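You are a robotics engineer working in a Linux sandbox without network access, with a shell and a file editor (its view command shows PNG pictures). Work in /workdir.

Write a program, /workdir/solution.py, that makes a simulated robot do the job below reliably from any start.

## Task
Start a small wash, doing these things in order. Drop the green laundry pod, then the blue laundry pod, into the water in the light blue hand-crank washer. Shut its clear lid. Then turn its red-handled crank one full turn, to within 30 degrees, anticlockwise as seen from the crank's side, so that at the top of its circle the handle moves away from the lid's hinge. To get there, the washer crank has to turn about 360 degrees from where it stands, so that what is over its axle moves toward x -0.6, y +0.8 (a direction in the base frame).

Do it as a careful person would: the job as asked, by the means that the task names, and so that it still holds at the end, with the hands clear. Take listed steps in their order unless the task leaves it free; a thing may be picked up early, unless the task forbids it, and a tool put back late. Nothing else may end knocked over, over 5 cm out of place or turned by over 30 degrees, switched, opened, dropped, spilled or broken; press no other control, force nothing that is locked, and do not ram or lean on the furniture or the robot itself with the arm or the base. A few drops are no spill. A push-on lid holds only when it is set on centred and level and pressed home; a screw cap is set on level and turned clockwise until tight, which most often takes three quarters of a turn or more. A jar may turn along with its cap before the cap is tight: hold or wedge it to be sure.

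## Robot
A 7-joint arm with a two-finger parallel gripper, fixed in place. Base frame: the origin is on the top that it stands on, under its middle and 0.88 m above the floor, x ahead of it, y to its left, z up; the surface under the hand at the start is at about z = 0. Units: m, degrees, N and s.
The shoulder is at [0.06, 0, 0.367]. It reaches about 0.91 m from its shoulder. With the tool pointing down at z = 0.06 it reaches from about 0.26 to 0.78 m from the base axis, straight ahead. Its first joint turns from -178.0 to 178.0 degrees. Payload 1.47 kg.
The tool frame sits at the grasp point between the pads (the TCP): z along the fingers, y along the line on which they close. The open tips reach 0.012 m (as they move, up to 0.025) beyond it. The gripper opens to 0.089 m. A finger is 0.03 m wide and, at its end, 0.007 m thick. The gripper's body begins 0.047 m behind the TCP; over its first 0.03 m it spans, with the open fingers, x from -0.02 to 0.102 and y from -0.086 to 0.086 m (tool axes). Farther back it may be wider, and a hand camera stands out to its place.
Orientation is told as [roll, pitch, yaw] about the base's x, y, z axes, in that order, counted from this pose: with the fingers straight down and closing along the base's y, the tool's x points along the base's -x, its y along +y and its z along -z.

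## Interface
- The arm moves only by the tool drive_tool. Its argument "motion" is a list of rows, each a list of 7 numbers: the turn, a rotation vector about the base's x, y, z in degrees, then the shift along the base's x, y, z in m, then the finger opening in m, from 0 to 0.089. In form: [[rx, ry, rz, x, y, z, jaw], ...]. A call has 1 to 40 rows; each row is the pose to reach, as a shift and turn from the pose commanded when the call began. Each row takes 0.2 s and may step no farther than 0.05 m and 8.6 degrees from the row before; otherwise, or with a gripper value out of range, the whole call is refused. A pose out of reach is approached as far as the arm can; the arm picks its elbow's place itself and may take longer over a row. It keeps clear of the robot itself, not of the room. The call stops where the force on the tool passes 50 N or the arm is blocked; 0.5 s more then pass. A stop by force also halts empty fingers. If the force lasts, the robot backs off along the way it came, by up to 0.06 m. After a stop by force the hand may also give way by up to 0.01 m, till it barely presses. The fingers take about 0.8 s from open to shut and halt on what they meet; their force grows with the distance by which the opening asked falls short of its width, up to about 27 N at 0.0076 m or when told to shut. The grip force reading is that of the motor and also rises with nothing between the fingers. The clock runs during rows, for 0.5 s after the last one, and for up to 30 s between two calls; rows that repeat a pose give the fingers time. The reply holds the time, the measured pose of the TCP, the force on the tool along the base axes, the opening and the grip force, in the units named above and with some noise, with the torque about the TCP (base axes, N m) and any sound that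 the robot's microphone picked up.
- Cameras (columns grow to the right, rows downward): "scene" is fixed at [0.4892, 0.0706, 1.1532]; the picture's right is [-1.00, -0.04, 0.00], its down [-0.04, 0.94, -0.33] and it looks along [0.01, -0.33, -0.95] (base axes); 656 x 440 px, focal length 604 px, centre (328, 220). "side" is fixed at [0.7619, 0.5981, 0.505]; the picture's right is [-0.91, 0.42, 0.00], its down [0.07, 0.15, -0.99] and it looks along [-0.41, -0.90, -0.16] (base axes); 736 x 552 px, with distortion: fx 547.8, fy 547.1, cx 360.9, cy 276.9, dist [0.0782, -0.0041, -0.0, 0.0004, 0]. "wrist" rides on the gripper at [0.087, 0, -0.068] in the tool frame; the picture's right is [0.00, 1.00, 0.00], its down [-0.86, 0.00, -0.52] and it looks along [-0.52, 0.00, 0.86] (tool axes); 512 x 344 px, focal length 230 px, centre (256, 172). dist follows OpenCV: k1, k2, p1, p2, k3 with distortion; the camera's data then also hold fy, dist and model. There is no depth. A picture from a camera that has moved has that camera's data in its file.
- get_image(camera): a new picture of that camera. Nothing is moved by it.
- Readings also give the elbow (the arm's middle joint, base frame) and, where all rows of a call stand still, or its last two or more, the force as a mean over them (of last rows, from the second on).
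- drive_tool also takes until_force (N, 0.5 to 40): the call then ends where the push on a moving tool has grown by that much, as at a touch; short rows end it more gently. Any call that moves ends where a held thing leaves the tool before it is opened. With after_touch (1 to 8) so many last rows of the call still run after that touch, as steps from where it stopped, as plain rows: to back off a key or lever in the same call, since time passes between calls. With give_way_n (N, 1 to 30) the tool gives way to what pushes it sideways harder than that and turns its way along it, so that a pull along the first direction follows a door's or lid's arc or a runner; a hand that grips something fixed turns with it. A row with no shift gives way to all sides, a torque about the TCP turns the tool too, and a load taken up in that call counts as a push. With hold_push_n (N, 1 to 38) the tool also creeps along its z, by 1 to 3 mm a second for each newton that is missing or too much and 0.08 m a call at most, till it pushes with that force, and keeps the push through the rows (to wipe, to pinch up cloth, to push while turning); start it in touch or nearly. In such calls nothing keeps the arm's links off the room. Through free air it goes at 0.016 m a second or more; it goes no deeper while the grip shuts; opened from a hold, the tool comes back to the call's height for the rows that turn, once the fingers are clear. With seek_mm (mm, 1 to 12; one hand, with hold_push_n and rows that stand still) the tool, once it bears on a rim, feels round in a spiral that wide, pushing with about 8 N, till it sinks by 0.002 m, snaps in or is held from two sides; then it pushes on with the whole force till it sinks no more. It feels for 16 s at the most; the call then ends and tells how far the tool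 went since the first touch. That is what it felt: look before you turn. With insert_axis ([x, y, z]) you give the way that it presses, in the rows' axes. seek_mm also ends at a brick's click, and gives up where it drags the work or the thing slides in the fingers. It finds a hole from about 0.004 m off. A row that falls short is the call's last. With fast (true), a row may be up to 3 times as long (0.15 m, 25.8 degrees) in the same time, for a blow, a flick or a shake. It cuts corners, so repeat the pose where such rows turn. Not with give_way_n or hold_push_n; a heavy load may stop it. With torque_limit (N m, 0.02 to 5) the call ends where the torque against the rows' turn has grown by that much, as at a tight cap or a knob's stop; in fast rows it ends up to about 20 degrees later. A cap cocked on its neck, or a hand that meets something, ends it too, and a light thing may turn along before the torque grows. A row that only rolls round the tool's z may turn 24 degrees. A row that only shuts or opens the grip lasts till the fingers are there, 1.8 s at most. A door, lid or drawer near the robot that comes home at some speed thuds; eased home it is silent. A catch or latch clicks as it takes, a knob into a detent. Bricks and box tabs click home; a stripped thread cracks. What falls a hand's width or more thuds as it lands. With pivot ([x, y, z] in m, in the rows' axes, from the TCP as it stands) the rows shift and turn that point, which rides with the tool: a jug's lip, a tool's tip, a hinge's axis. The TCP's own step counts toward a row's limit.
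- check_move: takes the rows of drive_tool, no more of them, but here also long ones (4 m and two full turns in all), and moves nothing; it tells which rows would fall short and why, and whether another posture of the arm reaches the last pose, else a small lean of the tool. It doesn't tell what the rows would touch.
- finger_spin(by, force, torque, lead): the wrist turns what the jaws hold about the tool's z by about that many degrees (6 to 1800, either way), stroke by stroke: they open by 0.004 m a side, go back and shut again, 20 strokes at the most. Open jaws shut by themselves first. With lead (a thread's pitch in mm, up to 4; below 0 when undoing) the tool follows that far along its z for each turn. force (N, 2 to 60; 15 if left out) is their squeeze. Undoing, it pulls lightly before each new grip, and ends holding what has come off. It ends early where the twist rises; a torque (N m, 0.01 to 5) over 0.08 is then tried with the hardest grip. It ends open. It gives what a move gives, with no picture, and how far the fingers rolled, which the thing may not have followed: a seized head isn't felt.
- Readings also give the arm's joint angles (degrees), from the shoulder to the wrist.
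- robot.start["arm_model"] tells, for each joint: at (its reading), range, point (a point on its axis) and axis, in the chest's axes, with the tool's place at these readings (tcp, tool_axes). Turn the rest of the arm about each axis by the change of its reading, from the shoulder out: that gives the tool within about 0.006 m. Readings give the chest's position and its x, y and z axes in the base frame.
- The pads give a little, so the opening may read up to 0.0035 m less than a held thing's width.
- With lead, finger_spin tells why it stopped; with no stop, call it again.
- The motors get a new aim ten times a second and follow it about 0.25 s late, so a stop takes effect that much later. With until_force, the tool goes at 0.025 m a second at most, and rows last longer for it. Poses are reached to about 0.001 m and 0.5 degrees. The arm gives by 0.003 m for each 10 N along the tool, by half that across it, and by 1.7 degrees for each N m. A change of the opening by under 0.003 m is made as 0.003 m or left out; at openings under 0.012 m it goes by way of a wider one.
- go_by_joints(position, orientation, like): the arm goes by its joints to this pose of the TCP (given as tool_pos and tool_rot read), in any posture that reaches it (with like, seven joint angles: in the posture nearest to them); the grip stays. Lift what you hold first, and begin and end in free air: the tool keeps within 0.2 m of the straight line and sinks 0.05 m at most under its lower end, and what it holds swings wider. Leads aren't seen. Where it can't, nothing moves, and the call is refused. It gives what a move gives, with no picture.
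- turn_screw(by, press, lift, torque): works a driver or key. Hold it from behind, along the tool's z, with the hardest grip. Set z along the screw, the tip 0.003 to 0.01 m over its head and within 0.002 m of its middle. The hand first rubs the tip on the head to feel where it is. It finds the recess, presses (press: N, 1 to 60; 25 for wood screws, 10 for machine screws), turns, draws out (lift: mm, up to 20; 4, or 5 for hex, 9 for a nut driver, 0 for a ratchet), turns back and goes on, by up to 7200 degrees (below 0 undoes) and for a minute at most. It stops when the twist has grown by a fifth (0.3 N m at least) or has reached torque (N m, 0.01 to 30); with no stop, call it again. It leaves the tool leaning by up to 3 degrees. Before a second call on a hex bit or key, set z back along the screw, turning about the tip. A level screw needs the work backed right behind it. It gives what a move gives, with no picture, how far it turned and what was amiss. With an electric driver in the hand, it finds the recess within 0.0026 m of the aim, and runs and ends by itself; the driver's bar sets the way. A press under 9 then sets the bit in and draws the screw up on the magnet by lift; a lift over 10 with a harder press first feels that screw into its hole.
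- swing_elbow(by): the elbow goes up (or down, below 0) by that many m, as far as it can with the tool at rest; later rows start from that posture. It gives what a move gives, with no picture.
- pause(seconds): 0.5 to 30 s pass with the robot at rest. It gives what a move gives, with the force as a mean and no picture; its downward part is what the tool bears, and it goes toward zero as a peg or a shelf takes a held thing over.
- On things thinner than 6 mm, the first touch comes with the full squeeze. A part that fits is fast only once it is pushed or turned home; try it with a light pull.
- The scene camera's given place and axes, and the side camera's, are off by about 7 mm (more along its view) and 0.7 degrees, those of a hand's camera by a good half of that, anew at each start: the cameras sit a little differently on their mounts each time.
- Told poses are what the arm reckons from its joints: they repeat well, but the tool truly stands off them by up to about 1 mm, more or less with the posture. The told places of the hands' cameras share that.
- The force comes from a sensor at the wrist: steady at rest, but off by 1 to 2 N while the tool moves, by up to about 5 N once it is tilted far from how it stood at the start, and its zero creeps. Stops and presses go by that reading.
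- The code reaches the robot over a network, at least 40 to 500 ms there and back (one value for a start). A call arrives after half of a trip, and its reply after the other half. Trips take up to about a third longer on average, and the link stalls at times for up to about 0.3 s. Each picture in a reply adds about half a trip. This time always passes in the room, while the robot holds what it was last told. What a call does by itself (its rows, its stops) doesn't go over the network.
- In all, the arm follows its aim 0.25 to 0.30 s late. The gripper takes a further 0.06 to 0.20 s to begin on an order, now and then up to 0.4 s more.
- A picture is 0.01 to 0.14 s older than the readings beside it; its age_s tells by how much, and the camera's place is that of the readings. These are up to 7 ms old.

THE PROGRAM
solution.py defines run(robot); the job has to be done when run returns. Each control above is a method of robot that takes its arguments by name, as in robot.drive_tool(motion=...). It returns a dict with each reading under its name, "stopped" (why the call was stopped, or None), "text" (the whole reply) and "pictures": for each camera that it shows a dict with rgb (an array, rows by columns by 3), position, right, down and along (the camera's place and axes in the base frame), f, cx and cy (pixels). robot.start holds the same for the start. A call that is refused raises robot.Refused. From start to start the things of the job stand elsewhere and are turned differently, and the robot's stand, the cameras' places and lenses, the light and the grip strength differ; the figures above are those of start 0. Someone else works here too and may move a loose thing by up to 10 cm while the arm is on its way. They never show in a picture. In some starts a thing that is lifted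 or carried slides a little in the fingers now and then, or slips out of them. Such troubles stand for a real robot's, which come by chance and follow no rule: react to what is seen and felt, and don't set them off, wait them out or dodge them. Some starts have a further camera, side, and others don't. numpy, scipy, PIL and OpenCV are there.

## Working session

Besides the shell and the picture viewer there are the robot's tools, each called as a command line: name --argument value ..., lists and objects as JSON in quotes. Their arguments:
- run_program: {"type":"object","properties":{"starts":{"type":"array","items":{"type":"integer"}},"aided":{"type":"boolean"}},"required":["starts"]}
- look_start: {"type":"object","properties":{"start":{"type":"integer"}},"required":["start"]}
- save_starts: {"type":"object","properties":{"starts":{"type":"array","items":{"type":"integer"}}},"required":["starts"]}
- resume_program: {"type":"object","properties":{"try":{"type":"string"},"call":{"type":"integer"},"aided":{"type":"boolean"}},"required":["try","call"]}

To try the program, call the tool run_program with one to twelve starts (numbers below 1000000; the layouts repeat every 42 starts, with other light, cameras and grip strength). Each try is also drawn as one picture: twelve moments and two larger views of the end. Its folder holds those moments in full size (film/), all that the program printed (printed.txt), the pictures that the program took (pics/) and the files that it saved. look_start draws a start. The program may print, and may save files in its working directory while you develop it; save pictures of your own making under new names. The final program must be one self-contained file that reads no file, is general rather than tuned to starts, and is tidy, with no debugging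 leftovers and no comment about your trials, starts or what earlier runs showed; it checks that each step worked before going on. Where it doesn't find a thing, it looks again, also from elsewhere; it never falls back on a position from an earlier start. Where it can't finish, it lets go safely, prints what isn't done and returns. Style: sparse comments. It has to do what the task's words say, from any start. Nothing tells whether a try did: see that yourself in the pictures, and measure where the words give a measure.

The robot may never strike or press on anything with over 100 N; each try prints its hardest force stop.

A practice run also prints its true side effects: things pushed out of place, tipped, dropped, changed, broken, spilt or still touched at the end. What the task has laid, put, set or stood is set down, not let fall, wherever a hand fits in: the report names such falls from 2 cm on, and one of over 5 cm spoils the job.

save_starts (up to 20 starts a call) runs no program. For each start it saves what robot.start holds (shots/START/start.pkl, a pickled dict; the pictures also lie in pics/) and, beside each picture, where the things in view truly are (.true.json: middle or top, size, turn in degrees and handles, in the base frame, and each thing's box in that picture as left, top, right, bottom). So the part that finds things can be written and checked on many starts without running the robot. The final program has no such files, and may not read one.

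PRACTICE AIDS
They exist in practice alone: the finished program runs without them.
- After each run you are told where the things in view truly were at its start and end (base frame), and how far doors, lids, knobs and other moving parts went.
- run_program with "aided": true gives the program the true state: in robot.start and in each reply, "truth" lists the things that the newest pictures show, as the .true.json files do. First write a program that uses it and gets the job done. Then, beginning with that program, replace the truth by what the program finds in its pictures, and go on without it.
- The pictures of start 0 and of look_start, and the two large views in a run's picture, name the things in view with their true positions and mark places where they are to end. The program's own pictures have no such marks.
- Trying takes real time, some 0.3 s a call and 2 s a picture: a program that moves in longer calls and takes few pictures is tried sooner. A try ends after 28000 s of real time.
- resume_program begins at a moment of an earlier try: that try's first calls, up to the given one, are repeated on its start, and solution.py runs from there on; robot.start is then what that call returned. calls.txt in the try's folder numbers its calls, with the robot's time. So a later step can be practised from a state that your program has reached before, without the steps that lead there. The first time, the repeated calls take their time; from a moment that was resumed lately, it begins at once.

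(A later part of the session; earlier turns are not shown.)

```bash
cd /workdir/dev; cat build.sh; wc -l parts/*; cat parts/7_job.py
```

```text
#!/bin/sh
cat /workdir/dev/parts/[0-9]*.py > /workdir/solution.py
for f in "$@"; do cat $f >> /workdir/solution.py; done
  130 parts/1_arm.py
  234 parts/2_world.py
  451 parts/3_plan.py
  185 parts/4_see.py
  181 parts/5_things.py
  113 parts/6_move.py
  381 parts/7_job.py
 1675 total


# ---------------------------------------------------------------- the job

POD_GRIP, HANDLE_GRIP = 0.0275, 0.019
LID_TOP = HINGE[2] + LID_FACE
FULL_TURN = 2 * np.pi


class Slip(Trouble):
    """The pod has left the fingers."""


def apart(a, b):
    return np.linalg.norm(a.origin - b.origin)


class Job:
    def __init__(self, robot):
        self.robot, self.world = robot, World()
        self.arm = Arm(robot, self.world)
        self.planner = self.arm.planner
        self.mount = np.zeros(6)
        self.floating = []
        self.way_back = None

    # -- getting about

    def reach(self, move, plans=None):
        """Brings the arm to the start of a manoeuvre. Gives the plan as it runs from there."""
        arm = self.arm
        for _ in range(3):
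            for plan in plans or self.planner.search_hard(move, arm.q):
                if plan.clearance < LEAST_CLEARANCE:
                    continue
                stopped = arm.travel(plan.postures[0])
                self.check_pod()
                if stopped == 'no way':
                    continue
                if stopped:
                    arm.gain_room()
                    break
                actual = self.planner.from_here(move, plan.choice, arm.q)
                if actual.clearance >= max(LEAST_CLEARANCE - 0.1, min(0.6 * plan.clearance, GOOD_CLEARANCE)):
                    return actual
            plans = None
        raise Trouble('no safe way was found for the arm')

    def picture(self):
        view = self.arm.view('wrist')
        view.remount(self.mount)
        return view

    def look_at(self, target, distance, unlike=None):
        self.reach(Look(self.world, target, distance, self.arm.jaw, unlike))
        return self.picture()

    def look_around(self, near, distance):
        """Pictures of the counter, from the part nearest to a place outward."""
        room = self.world.room
        spots = room.to_base(stack(*np.meshgrid(np.arange(0.1, 1.6, 0.2), [0.22, 0.5]), 0).reshape(-1, 3))
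        spots = spots[np.abs(np.linalg.norm(spots - SHOULDER * EX, axis=1) - 0.5) < 0.35]
        for spot in sorted(spots, key=lambda spot: np.linalg.norm(spot - near))[:10]:
            plans = self.planner.search(Look(self.world, spot, distance, self.arm.jaw), self.arm.q)
            if plans[0].clearance > GOOD_CLEARANCE:
                self.reach(plans[0].move, plans)
                yield self.picture()

    # -- finding things

    def survey(self):
        arm, world = self.arm, self.world
        views = [View(self.robot.start['pictures'][name], name == 'wrist', arm.q, arm.opening)
                 for name in ('scene', 'wrist')]
        score, world.room = find_room(views)
        for _ in range(4):
            if score > 0.72:
                break
            arm.follow([arm.pos], [arm.rot @ turn(EZ, -np.sign(arm.q[6]) * 70 * DEG)], until_force=6)
            views += [arm.view('scene'), self.picture()]
            score, world.room = find_room(views)
        if score < 0.6:
            raise Trouble('the counter was not recognised')
        world.washer = find_washer(views, world.room)
        arm.gain_room()
        if world.washer is None:
            self.search_washer()
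        views += self.measure_washer(MOUNT_DOUBT)
        new_score, room = find_room(views)
        if new_score > 0.6 and np.linalg.norm(room.to_local(SHOULDER) - world.room.to_local(SHOULDER)) < 0.06:
            world.room = room
        for colour in POD_TINTS:
            seen = [pod for view in views for pod in self.pods_in(view, colour)]
            if seen:
                world.pods[colour] = max(seen, key=lambda pod: pod.likeness)

    def search_washer(self):
        world = self.world
        world.washer_doubt = 0.025
        views = [self.arm.view('scene')]
        around = self.look_around(0.5 * EX if world.washer is None else world.washer.origin, 0.65)
        while (washer := find_washer(views, world.room, world.crank)) is None:
            views = [next(around, None)]
            if views[0] is None:
                raise Trouble('the washer was not found')
        world.washer = washer

    def measure_washer(self, mount_doubt=0.15 * MOUNT_DOUBT):
        """Fits the washer to pictures from two sides. Gives the pictures."""
        world, views, unlike = self.world, [], None
        for attempt in range(7):
            self.reach(LookAtWasher(world, self.arm.jaw, unlike))
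            views.append(self.picture())
            unlike = self.arm.rot
            for guess in (world.washer, find_washer(views[-1:], world.room, world.crank)):
                fit = guess and WasherFit(views[-1:], guess, world.crank, self.mount, mount_doubt, 0.02)
                if fit and fit.sound:
                    break
            else:
                views.pop()
                if attempt % 2:
                    self.search_washer()
                continue
            if apart(fit.washer, world.washer) > 0.025:
                views = views[-1:]
            world.washer = fit.washer
            if len(views) > 1:
                fit = WasherFit(views, fit.washer, world.crank, self.mount, mount_doubt, 0.012)
                if fit.sound:
                    world.washer, world.crank, world.washer_doubt, self.mount = fit.washer, fit.crank, 0.002, fit.mount
                    for view in views:
                        view.remount(self.mount)
                    return views
                views = views[-1:]
        raise Trouble('the washer could not be measured')

    def washer_in_place(self, view):
        world = self.world
        fit = WasherFit([view], world.washer, world.crank, self.mount, 0.15 * MOUNT_DOUBT, 0.012)
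        return fit.share[0] > 0.5 and fit.matched[0] > 12 and apart(fit.washer, world.washer) < 0.008

    def pods_in(self, view, colour):
        """The pods of a colour that a picture shows outside the tub."""
        washer, found = self.world.washer, []
        for pod in find_pods(view, colour, self.world.room):
            sight = washer.to_local(np.linspace(pod.origin + FILM_HEIGHT * EZ, view.eye, 200))
            if distance_to_solids(sight, posts=[(0.0, 0.0, 0.095, RIM_TOP)]).min() > 0:
                found.append(pod)
        return found

    def in_tub(self, view, colour):
        """Where a picture shows a pod on the water, in the washer's frame; else None."""
        grid = stack(*np.meshgrid(*[np.arange(-0.09, 0.091, 0.002)] * 2), WATER_LEVEL)
        tint = view.sample(pod_tint(view, colour) * view.open, self.world.washer.to_base(grid))
        score = cv2.blur(tint, (11, 11)) * (np.hypot(grid[..., 0], grid[..., 1]) < 0.085)
        return grid.reshape(-1, 3)[score.argmax()] if score.max() > 0.45 else None

    def find_pod(self, colour):
        """Looks where the pod was last seen, then about the counter."""
        world = self.world
        last = world.pods.pop(colour, None)

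        def pictures():
            if last is not None:
                world.pods[colour] = last
                yield self.look_at(last.origin, 0.24)
                yield self.look_at(last.origin, 0.34, self.arm.rot)
            yield self.arm.view('scene')
            yield from self.look_around((last or world.washer).origin, 0.38)

        for view in pictures():
            for pod in self.pods_in(view, colour)[:2]:
                world.pods[colour] = pod
                if pod.whole and pod.likeness > 0.65 and np.linalg.norm(view.eye - pod.origin) < 0.36:
                    return pod
                for near in self.pods_in(self.look_at(pod.origin, 0.22, self.arm.rot), colour)[:1]:
                    if near.likeness > 0.55:
                        world.pods[colour] = near
                        return near
        raise Trouble(f'the {colour} pod was not found')

    # -- the pods

    def check_pod(self):
        if self.world.carrying and self.arm.opening < POD_GRIP + 0.0012:
            self.world.carrying = False
            raise Slip('the pod slipped from the fingers')

    def pick(self, colour):
        """Tells whether the pod is lifted."""
        arm, world = self.arm, self.world
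        arm.grip(POD_GAP)
        plan = self.reach(Pick(colour, self.find_pod(colour)))
        entry = plan.pos[0], plan.rot[0]
        for stage in (0, 2):
            arm.follow(plan.pos[stage:stage + 1], plan.rot[stage:stage + 1], until_force=6)
            aimed, view = plan.move.pod, self.picture()
            if world.sight_gap(view.eye[None], aimed.origin[None] + 0.015 * EZ)[0] < 0.012:
                continue
            pod = min(self.pods_in(view, colour), key=lambda pod: apart(pod, aimed), default=None)
            if pod is not None:
                pod = world.pods[colour] = Placement(*pod.origin[:2], aimed.yaw + wrap(pod.yaw - aimed.yaw, np.pi / 2))
                plan = self.planner.from_here(Pick(colour, pod), plan.choice, arm.q)
            if pod is None or apart(pod, aimed) > 0.012 or plan.clearance < LEAST_CLEARANCE - 0.1:
                arm.follow(*zip(entry))
                return False
        arm.follow(plan.pos[2:4], plan.rot[2:4], until_force=6)
        if np.linalg.norm(arm.pos - plan.pos[3]) < 0.004:
            arm.grip(POD_GRIP)
            world.carrying = POD_GRIP + 0.0012 < arm.opening < 0.04
        if world.carrying:
            self.way_back = plan
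            del world.pods[colour]
        else:
            arm.grip(POD_GAP)
        arm.follow(plan.pos[2::-1], plan.rot[2::-1], speed=0.06)
        self.check_pod()
        return world.carrying

    def drop(self, colour):
        arm, world = self.arm, self.world
        for _ in range(3):
            plan = self.reach(Drop(world.washer, self.floating))
            in_place = self.washer_in_place(self.picture())
            stopped = in_place and arm.follow(plan.pos, plan.rot, until_force=6)
            if in_place and not stopped:
                arm.grip(POD_RELEASE)
                world.carrying = False
                arm.wait(1)
            arm.follow(plan.pos[:1], plan.rot[:1])
            if not world.carrying:
                return
            self.check_pod()
            self.measure_washer()
        raise Trouble('the way into the tub is blocked')

    def afloat(self, colour):
        """Tells whether the pod is seen on the water, from here or from two other sides."""
        world = self.world
        place = self.in_tub(self.picture(), colour)
        for unlike in (None, self.arm.rot):
            if place is None:
                place = self.in_tub(self.look_at(world.washer.to_base(WATER_LEVEL * EZ), 0.33, unlike), colour)
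        if place is not None:
            self.floating.append(place)
        return place is not None

    def load(self, colour):
        """Brings one pod into the water."""
        arm, world = self.arm, self.world
        for _ in range(8):
            try:
                if not self.pick(colour):
                    continue
                self.drop(colour)
            except Slip:
                print(f'The {colour} pod slipped from the fingers.')
                arm.wait(1)
            fallen = Placement(*arm.pos[:2], 0.0)
            if apart(fallen, world.washer) < 0.25 and self.afloat(colour):
                return
            world.pods[colour] = fallen
        raise Trouble(f'the {colour} pod could not be brought to the tub')

    # -- the lid

    def swing_lid(self, move):
        arm, world = self.arm, self.world
        plan = self.reach(move)
        if not arm.follow(plan.pos, plan.rot, until_force=12):
            world.lid = (0.0, move.angles[-1])
        arm.wait(2.5)
        arm.back_out(plan)

    def shut_lid(self):
        arm, world = self.arm, self.world
        arm.grip(0.0)
        self.measure_washer()
        arm.clicks = 0
        self.swing_lid(TipLid(world.washer, LID_OPEN, 55 * DEG))
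        if not arm.clicks:
            self.swing_lid(PushLid(world.washer, 58 * DEG, 25 * DEG))
        if arm.clicks:
            world.lid = (0.0, 0.0)
        plan = self.reach(PushLid(world.washer, (6 if arm.clicks else 28) * DEG, 0.0))
        arm.follow(plan.pos, plan.rot, until_force=12)
        for force in (5, 15, 30, 40):
            felt = arm.follow([plan.pos[-1] - (0.008 + 0.0003 * force) * EZ], plan.rot[-1:], speed=0.01, until_force=force)
            sunk = plan.pos[-1, 2] - arm.pos[2]
            if arm.clicks:
                break
        arm.follow(plan.pos[::-1], plan.rot[::-1])
        if not (felt or arm.clicks) or sunk < -0.003:
            raise Trouble('the lid did not come down')
        world.lid = (0.0, 0.0)

    # -- the crank

    def plan_crank(self):
        """The longest part of what is left of the turn that the arm can do in one posture."""
        world, q = self.world, self.arm.q
        start, left = world.crank, FULL_TURN - world.crank
        spans = [left] + [span * np.sign(left) for span in np.array([180, 90, 60]) * DEG if span < abs(left) - 20 * DEG]
        for span in spans:
            plans = self.planner.search(TurnCrank(world.washer, start, start + span, 30 * DEG), q)
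            if plans[0].clearance > GOOD_CLEARANCE:
                return plans
        end = start + (left if abs(left) < 40 * DEG else 30 * DEG)
        plans = self.planner.search_hard(TurnCrank(world.washer, start, end, 15 * DEG), q)
        if plans[0].clearance < GOOD_CLEARANCE and end > start:
            pushes = self.planner.search_hard(PushCrank(world.washer, start, end), q)
            plans = max(plans, pushes, key=lambda found: found[0].clearance)
        return plans

    def stroke_crank(self, plan):
        """Grips, turns, loosens and rolls back, as long as the handle is where it should be."""
        arm, world = self.arm, self.world
        for first in range(3, len(plan.pos) - 3, 3):
            arm.follow(plan.pos[first:first + 1], plan.rot[first:first + 1])
            arm.grip(HANDLE_GRIP)
            held = HANDLE_GRIP + 0.002 < arm.opening < 0.028
            stopped = not held or arm.follow(plan.pos[first + 1:first + 3], plan.rot[first + 1:first + 3], until_force=20)
            arm.grip(HANDLE_LOOSE)
            if stopped:
                return False
            world.crank = plan.move.angles[first + 2]
        return True

    def run_crank(self, plans):
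        """Tells whether that part of the turn went as planned."""
        arm, world, move = self.arm, self.world, plans[0].move
        gripping = isinstance(move, TurnCrank)
        arm.grip(HANDLE_GAP if gripping else 0.0)
        plan = self.reach(move, plans)
        went = not arm.follow(plan.pos[:4], plan.rot[:4], until_force=8)
        if went and gripping:
            went = self.stroke_crank(plan)
            arm.grip(HANDLE_GAP)
        elif went:
            went = not arm.follow(plan.pos[4:-3], plan.rot[4:-3], until_force=12)
            world.crank = move.end if went else (move.start + move.end) / 2
        if went:
            arm.follow(plan.pos[-3:], plan.rot[-3:])
        else:
            arm.follow([arm.pos - 0.07 * arm.rot[:, 2]], [arm.rot], until_force=8)
        return went

    def turn_crank(self):
        world, mishaps = self.world, 0
        for _ in range(20):
            self.measure_washer()
            if abs(world.crank - FULL_TURN) < 12 * DEG:
                return
            mishaps += not self.run_crank(self.plan_crank())
            if mishaps > 4:
                break
        raise Trouble(f'the crank stands at about {world.crank / DEG:.0f} degrees')

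    def let_go(self):
        """Sets a held pod down where it lay and takes the hand clear."""
        arm, plan = self.arm, self.way_back
        if self.world.carrying and not arm.travel(plan.postures[0]):
            arm.follow(plan.pos[:4], plan.rot[:4], until_force=6)
            arm.grip(POD_GAP)
            arm.follow(plan.pos[2::-1], plan.rot[2::-1])
        self.world.carrying = False
        arm.gain_room()


def run(robot):
    job = Job(robot)
    steps = [('drop in the green pod', lambda: job.load('green')), ('drop in the blue pod', lambda: job.load('blue')),
             ('shut the lid', job.shut_lid), ('turn the crank', job.turn_crank)]
    try:
        job.survey()
        while steps:
            steps[0][1]()
            print('Done:', steps.pop(0)[0])
    except (Trouble, robot.Refused) as trouble:
        print(f'Stopped: {trouble}. Not done:', ', '.join(name for name, _ in steps))
        job.let_go()
```

```bash
cd /workdir/dev; cat parts/1_arm.py parts/2_world.py
```

```text
"""Start a small wash: green pod, blue pod, shut the lid, one turn of the crank."""
import cv2
import numpy as np
from scipy.optimize import least_squares
from scipy.spatial.transform import Rotation

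DEG = np.pi / 180
EX, EY, EZ = np.eye(3)
TOOL_DOWN = np.diag([-1.0, 1.0, -1.0])


class Trouble(Exception):
    """A step could not be done."""


def turn(axis, angle):
    angle = np.asarray(angle, float)
    flat = Rotation.from_rotvec(angle.reshape(-1, 1) * axis).as_matrix()
    return flat.reshape(angle.shape + (3, 3))


def lean(x, y):
    return Rotation.from_rotvec(np.stack([x, y, 0 * x], -1).reshape(-1, 3)).as_matrix().reshape(x.shape + (3, 3))


def apply(rot, vec):
    return (rot @ np.asarray(vec)[..., None])[..., 0]


def unit(vec):
    return vec / np.linalg.norm(vec, axis=-1, keepdims=True)


def wrap(angle, period=2 * np.pi):
    return (angle + period / 2) % period - period / 2


def stack(*columns):
    return np.stack(np.broadcast_arrays(*columns), -1)


class Placement:
    """A frame that stands on the counter, given in the base frame."""

    def __init__(self, x, y, yaw):
        self.origin = np.array([x, y, 0.0])
        self.yaw = yaw
        self.rot = turn(EZ, yaw)

    def to_base(self, points):
        return np.asarray(points) @ self.rot.T + self.origin

    def to_local(self, points):
        return (np.asarray(points) - self.origin) @ self.rot


# ---------------------------------------------------------------- kinematics

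SHOULDER = np.array([0.06, 0.0, 0.367])
LINKS = [(SHOULDER, 0), ((0, 0, 0), -1), ((0, -0.293, 0), 1), ((0.0525, 0, 0), 1),
         ((0.0775, -0.3425, 0), 1), ((0, 0, 0), 1), ((0.076, 0.097, 0), -1)]
FLANGE_TO_TCP = 0.15
Q_LOW = np.array([-170, -75, -88, 5, -170, -88, -168]) * DEG
Q_HIGH = np.array([170, 95, 88, 150, 170, 170, 168]) * DEG
EASY_LOW = np.array([-150, -60, -45, 17, -100, -60, -156]) * DEG
EASY_HIGH = np.array([150, 65, 45, 135, 100, 150, 156]) * DEG


def from_reading(angles):
    q = np.array(angles, float)
    q[3] = 180 - q[3]
    return q * DEG


def to_reading(q):
    angles = q / DEG
    angles[3] = 180 - angles[3]
    return angles.tolist()


def chain(q):
    """Axes and origins of the seven links and the tool, for rows of joint angles."""
    n = len(q)
    rots, origins = np.empty((n, 8, 3, 3)), np.empty((n, 8, 3))
    x, y, z = (np.tile(axis, (n, 1)) for axis in (EX, EY, EZ))
    at = np.zeros((n, 3))
    cos, sin = np.cos(q)[..., None], np.sin(q)[..., None]
    for i, (offset, twist) in enumerate(LINKS):
        at = at + offset[0] * x + offset[1] * y + offset[2] * z
        if twist:
            y, z = twist * z, -twist * y
        x, y = cos[:, i] * x + sin[:, i] * y, cos[:, i] * y - sin[:, i] * x
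        rots[:, i, :, 0], rots[:, i, :, 1], rots[:, i, :, 2], origins[:, i] = x, y, z, at
    rots[:, 7], origins[:, 7] = rots[:, 6], at + FLANGE_TO_TCP * z
    return rots, origins


def tool_pose(q):
    rots, origins = chain(np.atleast_2d(q))
    return (origins[:, 7], rots[:, 7]) if np.ndim(q) == 2 else (origins[0, 7], rots[0, 7])


def solve(q, pos, rot, steps):
    """Least-motion inverse kinematics, as the robot does it; gives the angles and the miss."""
    for step in range(steps + 1):
        rots, origins = chain(q)
        spin = 0.5 * np.cross(rots[:, 7], rot, axis=1).sum(2)
        shift = pos - origins[:, 7]
        if step == steps:
            break
        axes = rots[:, :7, :, 2]
        jac = np.concatenate([np.cross(axes, origins[:, 7:] - origins[:, :7]), axes], 2)
        gram = jac.transpose(0, 2, 1) @ jac + 2e-4 * np.eye(6)
        move = (jac @ np.linalg.solve(gram, np.concatenate([shift, spin], 1)[..., None]))[..., 0]
        move *= 0.4 / np.maximum(0.4, np.abs(move).max(1, keepdims=True))
        q = np.clip(q + move, Q_LOW, Q_HIGH)
    askew = np.linalg.norm(rot - rots[:, 7], axis=(1, 2))
    return q, np.linalg.norm(shift, axis=1) + 0.1 * askew


def track(q, pos, rot, key=0):
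    """Postures along tool paths (N, K, ...), followed both ways from the pose `key`."""
    path, miss = np.empty(pos.shape[:2] + (7,)), np.empty(pos.shape[:2])
    path[:, key], miss[:, key] = solve(q, pos[:, key], rot[:, key], 14)
    for k in [*range(key + 1, pos.shape[1]), *range(key - 1, -1, -1)]:
        before = path[:, k - 1 if k > key else k + 1]
        path[:, k], miss[:, k] = solve(before, pos[:, k], rot[:, k], 3)
    return path, miss.max(1)


# ---------------------------------------------------------------- shapes and clearance

ARM, HAND, PAD = range(3)
WANTED_GAP = np.array([0.022, 0.012, 0.007])
TRAVEL_GAP = np.array([0.022, 0.019, 0.019])

# Link (-1 is the base, 7 the tool), two ends, radius, number of spheres.
CAPSULES = [
    (-1, (0.06, 0, 0.12), (0.06, 0, 0.24), 0.052, 3),
    (0, (0, 0, -0.07), (0, 0, 0), 0.051, 2),
    (0, (0, -0.02, 0), (0, 0.03, 0), 0.053, 2),
    (1, (0, 0, 0.08), (0, -0.11, 0.075), 0.054, 3),
    (1, (0, -0.12, 0.03), (0, -0.19, 0), 0.051, 2),
    (2, (0, 0, -0.08), (0.035, 0, -0.03), 0.049, 2),
    (2, (0.0525, 0.025, 0), (0.0525, -0.025, 0), 0.052, 2),
    (3, (0, 0, 0.078), (0.0775, -0.085, 0.072), 0.053, 4),
    (3, (0.0775, -0.09, 0.03), (0.0775, -0.1, 0), 0.047, 2),
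    (3, (0.0775, -0.135, 0), (0.0775, -0.17, 0), 0.044, 2),
    (4, (0, 0.01, -0.14), (0, 0.035, -0.1), 0.044, 2),
    (4, (0, 0.055, -0.065), (0, 0.06, 0), 0.043, 3),
    (5, (0, 0, -0.025), (0, 0, 0.03), 0.045, 2),
    (5, (0.038, 0, 0.012), (0.076, 0, 0), 0.049, 2),
    (5, (0.076, 0.03, 0), (0.076, 0.06, 0), 0.046, 2),
    (7, (0, 0, -0.16), (0, 0, -0.16), 0.047, 1),
    (7, (0.005, -0.048, -0.16), (0.005, -0.048, -0.16), 0.014, 1),
    (7, (0, -0.015, -0.125), (0, 0.015, -0.125), 0.04, 2),
    (7, (0, -0.026, -0.092), (0, 0.026, -0.092), 0.032, 3),
    (7, (0, -0.036, -0.066), (0, 0.036, -0.066), 0.023, 4),
    (7, (-0.044, -0.009, -0.089), (-0.044, 0.009, -0.089), 0.016, 2),
    (7, (-0.044, -0.009, -0.111), (-0.044, 0.009, -0.111), 0.016, 2),
    (7, (0.048, 0, -0.114), (0.068, 0, -0.099), 0.011, 2),
    (7, (0.093, 0, -0.078), (0.093, 0, -0.078), 0.022, 1)]
BALLS = [(link, centre, radius) for link, a, b, radius, count in CAPSULES
         for centre in np.linspace(a, b, count)]
BALL_LINK = np.array([ball[0] for ball in BALLS])
BALL_CENTRE = np.array([ball[1] for ball in BALLS])
FINGER_RADII = [0.012, 0.014, 0.015, 0.011, 0.011, 0.01, 0.01, 0.006, 0.006, 0.006]
FINGER_KINDS = [HAND] * 3 + [PAD] * 7
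RADIUS = np.array([ball[2] for ball in BALLS] + FINGER_RADII * 2)
LINK = np.r_[BALL_LINK, [7] * 2 * len(FINGER_RADII)]
KIND = np.r_[np.where(BALL_LINK == 7, HAND, ARM), FINGER_KINDS * 2]
BULKY = (RADIUS > 0.0105)[:, None]
SELF_PAIRS = np.nonzero(((LINK[:, None] >= 5) & (LINK <= 2) & (BULKY | (LINK <= 0)))
                        | ((LINK[:, None] == 4) & (LINK <= 1))
                        | ((LINK[:, None] == 7) & (LINK >= 3) & (LINK <= 4) & BULKY))
SELF_GAP = RADIUS[SELF_PAIRS[0]] + RADIUS[SELF_PAIRS[1]] + 0.012 * (LINK[SELF_PAIRS[1]] <= 0)

# The robot's own stand, in the base frame. Boxes are two corners, posts are x, y, radius, top.
STAND_BOXES = [((-0.17, -0.131, 0.066), (0.146, 0.212, 0.101)),
               ((-0.15, 0.07, 0.79), (-0.015, 0.23, 0.88)),
               ((-0.03, -0.03, 0.1), (0.02, 0.03, 0.15))]
STAND_POSTS = [(-0.115, 0.17, 0.031, 0.86), (0.0, 0.0, 0.105, 0.07), (0.06, 0.0, 0.064, 0.11)]

# The workplace in its own frame: x along the wall from the sink, y out from the wall.
COUNTER_LENGTH, COUNTER_DEPTH = 1.75, 0.62
SHELF_DEPTH, SHELF_TOP = 0.245, 0.59
ROOM_BOXES = [((-2, -1, -1), (3, 0, 3)),
              ((COUNTER_LENGTH, -1, -1), (3, 3, 3)),
              ((-2, -1, 0.567), (3, SHELF_DEPTH, SHELF_TOP)),
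              ((-2, -1, 0.915), (3, SHELF_DEPTH, 1.3)),
              ((-2, -1, SHELF_TOP), (0.505, 0.225, 0.92)),
              ((1.025, -1, SHELF_TOP), (3, 0.225, 0.69)),
              ((1.28, -1, SHELF_TOP), (3, 0.225, 0.92)),
              ((0.75, -1, 0.535), (0.77, 0.22, 0.57)),
              ((0.75, -1, 0.41), (0.77, 0.03, 0.92)),
              ((0.75, -1, 0.885), (0.77, 0.22, 0.92)),
              ((-0.5, -1, -1), (0.0, 0.3, 0.57)),
              ((1.235, 0.11, -1), (1.345, 0.29, 0.04)),
              ((1.28, 0.19, -1), (1.4, 0.27, 0.1)),
              ((1.39, 0.35, -1), (1.56, 0.46, 0.08)),
              ((0.57, 0.13, 0.2), (0.59, 0.2, 0.238)),
              ((0.11, 0.44, -1), (0.21, 0.54, 0.035))]
ROOM_POSTS = [(0.58, 0.141, 0.051, 0.17), (0.58, 0.141, 0.02, 0.238), (0.336, 0.192, 0.064, 0.147),
              (0.41, 0.219, 0.016, 0.14), (0.43, 0.226, 0.014, 0.14), (0.16, 0.1, 0.043, 0.225),
              (1.5, 0.25, 0.152, 0.33)]

# The washer in its own frame: x along the crank's axle, y toward the lid's hinge.
RIM_INSIDE, RIM_RADIUS, RIM_TOP, WATER_LEVEL = 0.1083, 0.115, 0.21, 0.105
HINGE = np.array([0.0, 0.12, 0.216])
LID_RADIUS, LID_FACE, LID_OPEN, KNOB_OUT = 0.116, 0.005, 75 * DEG, 0.171
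AXLE_HEIGHT, CRANK_THROW = 0.15, 0.075
HANDLE_FROM, HANDLE_TO, HANDLE_RADIUS = 0.148, 0.215, 0.011
WASHER_BOXES = [((-0.125, -0.101, -1), (0.125, 0.101, 0.013)),
                ((0.095, -0.029, -1), (0.126, 0.029, 0.192)),
                ((0.12, -0.015, 0.135), (0.138, 0.015, 0.165)),
                ((-0.026, 0.108, 0.195), (0.026, 0.13, 0.224))]

POD_WIDTH, POD_HEIGHT = 0.033, 0.017


def finger_reach(jaw):
    """How far the finger tips reach past the TCP."""
    return np.sqrt(0.055 ** 2 - (jaw / 2 - 0.0085) ** 2) - 0.03


def finger_balls(jaw):
    half, tip = jaw / 2, finger_reach(jaw)
    swing = np.arcsin((half - 0.0085) / 0.055) + 26 * DEG
    one = np.stack([stack(0, 0.035 + 0.046 * np.sin(swing), 0.046 * np.cos(swing) - 0.091),
                    stack(0, half + 0.025, tip - 0.061), stack(0, half + 0.012, tip - 0.046),
                    stack(-0.006, half + 0.008, tip - 0.031), stack(0.006, half + 0.008, tip - 0.031),
                    stack(-0.007, half + 0.005, tip - 0.017), stack(0.007, half + 0.005, tip - 0.017),
                    *(stack(x, half + 0.0035, tip - 0.0055) for x in (-0.01, 0, 0.01))], 1)
    return np.concatenate([one, one * [1, -1, 1]], 1)


def robot_balls(q, jaw):
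    rots, origins = chain(q)
    parts = [np.broadcast_to(BALL_CENTRE[BALL_LINK < 0], (len(q), (BALL_LINK < 0).sum(), 3))]
    for link in np.unique(BALL_LINK[BALL_LINK >= 0]):
        parts.append(BALL_CENTRE[BALL_LINK == link] @ rots[:, link].transpose(0, 2, 1) + origins[:, link, None])
    fingers = finger_balls(np.broadcast_to(jaw, len(q)))
    parts.append(fingers @ rots[:, 7].transpose(0, 2, 1) + origins[:, 7, None])
    return np.concatenate(parts, 1)


def outside(*overs):
    """Signed distance from how far a point lies beyond each pair of a solid's faces."""
    deepest, square = overs[0], np.maximum(overs[0], 0) ** 2
    for over in overs[1:]:
        deepest, square = np.maximum(deepest, over), square + np.maximum(over, 0) ** 2
    return np.sqrt(square) + np.minimum(deepest, 0)


def split(points):
    return np.ascontiguousarray(np.moveaxis(points, -1, 0), np.float32)


def distance_to_solids(points, boxes=(), posts=()):
    x, y, z = xyz = split(points)
    nearest = np.full(x.shape, 9, np.float32)
    for low, high in boxes:
        np.minimum(nearest, outside(*(np.maximum(a - v, v - b) for v, a, b in zip(xyz, low, high))), nearest)
    for px, py, radius, top in posts:
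        np.minimum(nearest, outside(np.sqrt((x - px) ** 2 + (y - py) ** 2) - radius, z - top), nearest)
    return nearest


def distance_to_tub(points):
    x, y, z = split(points)
    wall = outside(np.abs(np.hypot(x, y) - (RIM_RADIUS - 0.006) + 0.09 * np.maximum(RIM_TOP - z, 0)) - 0.006,
                   z - RIM_TOP - 0.002)
    return np.minimum(wall, distance_to_solids(points, WASHER_BOXES, [(0.0, 0.0, 0.09, WATER_LEVEL + 0.01)]))


def distance_to_lid(points, lowest, highest):
    """Distance to all that the lid and its knob sweep between two angles."""
    x, y, z = split(points - HINGE)
    angle = np.clip(np.arctan2(z, -y), lowest, highest).astype(np.float32)
    cos, sin = np.cos(angle), np.sin(angle)
    out, up = z * sin - y * cos, y * sin + z * cos
    disc = outside(np.sqrt(x * x + (out - 0.12) ** 2) - LID_RADIUS, np.abs(up - 0.002) - 0.003)
    knob = outside(np.sqrt(x * x + (out - KNOB_OUT) ** 2) - 0.016, np.abs(up - 0.016) - 0.015)
    return disc, knob


def distance_to_crank(points, angle):
    x, y, z = split(points - AXLE_HEIGHT * EZ)
    cos, sin = np.float32(np.cos(angle)), np.float32(np.sin(angle))
    out, across = z * cos - y * sin, y * cos + z * sin
    arm = outside(np.abs(x - 0.14) - 0.007, np.abs(across) - 0.01, np.abs(out - CRANK_THROW / 2) - 0.047)
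    handle = outside(np.sqrt(across ** 2 + (out - CRANK_THROW) ** 2) - HANDLE_RADIUS,
                     np.maximum(HANDLE_FROM - x, x - HANDLE_TO))
    return arm, handle


def handle_point(x, angle):
    return stack(x, -CRANK_THROW * np.sin(angle), AXLE_HEIGHT + CRANK_THROW * np.cos(angle))


class World:
    """What is known of the surroundings."""

    def __init__(self):
        self.room = None
        self.washer = None
        self.washer_doubt = 0.025
        self.lid = (LID_OPEN - 3 * DEG, LID_OPEN + 3 * DEG)
        self.crank = 0.0
        self.pods = {}
        self.carrying = False

    def clearances(self, q, jaw, lid=None, crank=None, touching=(), wanted=WANTED_GAP):
        """Each posture's gap to each kind of thing, as a share of the gap wanted."""
        balls = robot_balls(q, jaw)
        pads, shares = KIND == PAD, {}

        def note(name, distance, doubt, among):
            if name in touching:
                among = among & ~pads
            shares[name] = ((distance - RADIUS) / (wanted[KIND] + doubt))[:, among].min(1)

        moving = LINK >= 1
        note('counter', balls[..., 2], 0.0, moving)
        note('stand', distance_to_solids(balls, STAND_BOXES, STAND_POSTS), 0.0, moving)
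        a, b = SELF_PAIRS
        apart = np.sqrt(sum((v[:, a] - v[:, b]) ** 2 for v in split(balls)))
        shares['self'] = (apart - SELF_GAP).min(1) / 0.018
        if self.room is not None:
            note('room', distance_to_solids(self.room.to_local(balls), ROOM_BOXES, ROOM_POSTS), 0.014, moving)
            if self.carrying:
                shares['edge'] = (COUNTER_DEPTH + 0.08 - self.room.to_local(balls[:, -1])[:, 1]) / 0.06
        for colour, pod in self.pods.items():
            post = (float(pod.origin[0]), float(pod.origin[1]), 0.023, POD_HEIGHT)
            note(colour, distance_to_solids(balls, posts=[post]), 0.0, moving)
        if self.washer is None:
            beyond = np.linalg.norm(balls[..., :2] - SHOULDER[:2], axis=-1)
            note('washer', outside(0.17 - beyond, balls[..., 2] - 0.44), 0.0, moving)
            return shares
        local, doubt = self.washer.to_local(balls), self.washer_doubt
        disc, knob = distance_to_lid(local, *(self.lid if lid is None else lid))
        arm, handle = distance_to_crank(local, self.crank if crank is None else crank)
        note('washer', np.minimum(distance_to_tub(local), arm), doubt, moving)
        note('lid', disc, doubt, moving)
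        note('knob', knob, doubt, moving)
        note('handle', handle, doubt, moving)
        return shares

    def gaps(self, q, jaw, **state):
        return np.stack(list(self.clearances(q, jaw, **state).values()), 1)

    def clearance(self, q, jaw, **state):
        return self.gaps(q, jaw, **state).min(1)

    def sight_gap(self, eyes, places):
        """How narrowly the lines from each eye to some places pass the stand, the tub and its lid."""
        lines = np.linspace(places, eyes[:, None], 24)[4:]
        gap = distance_to_solids(lines, STAND_BOXES, STAND_POSTS)
        if self.washer is not None:
            local = self.washer.to_local(lines)
            gap = np.min([gap, distance_to_tub(local), distance_to_lid(local, *self.lid)[0]], 0)
        return gap.min((0, 2))
```

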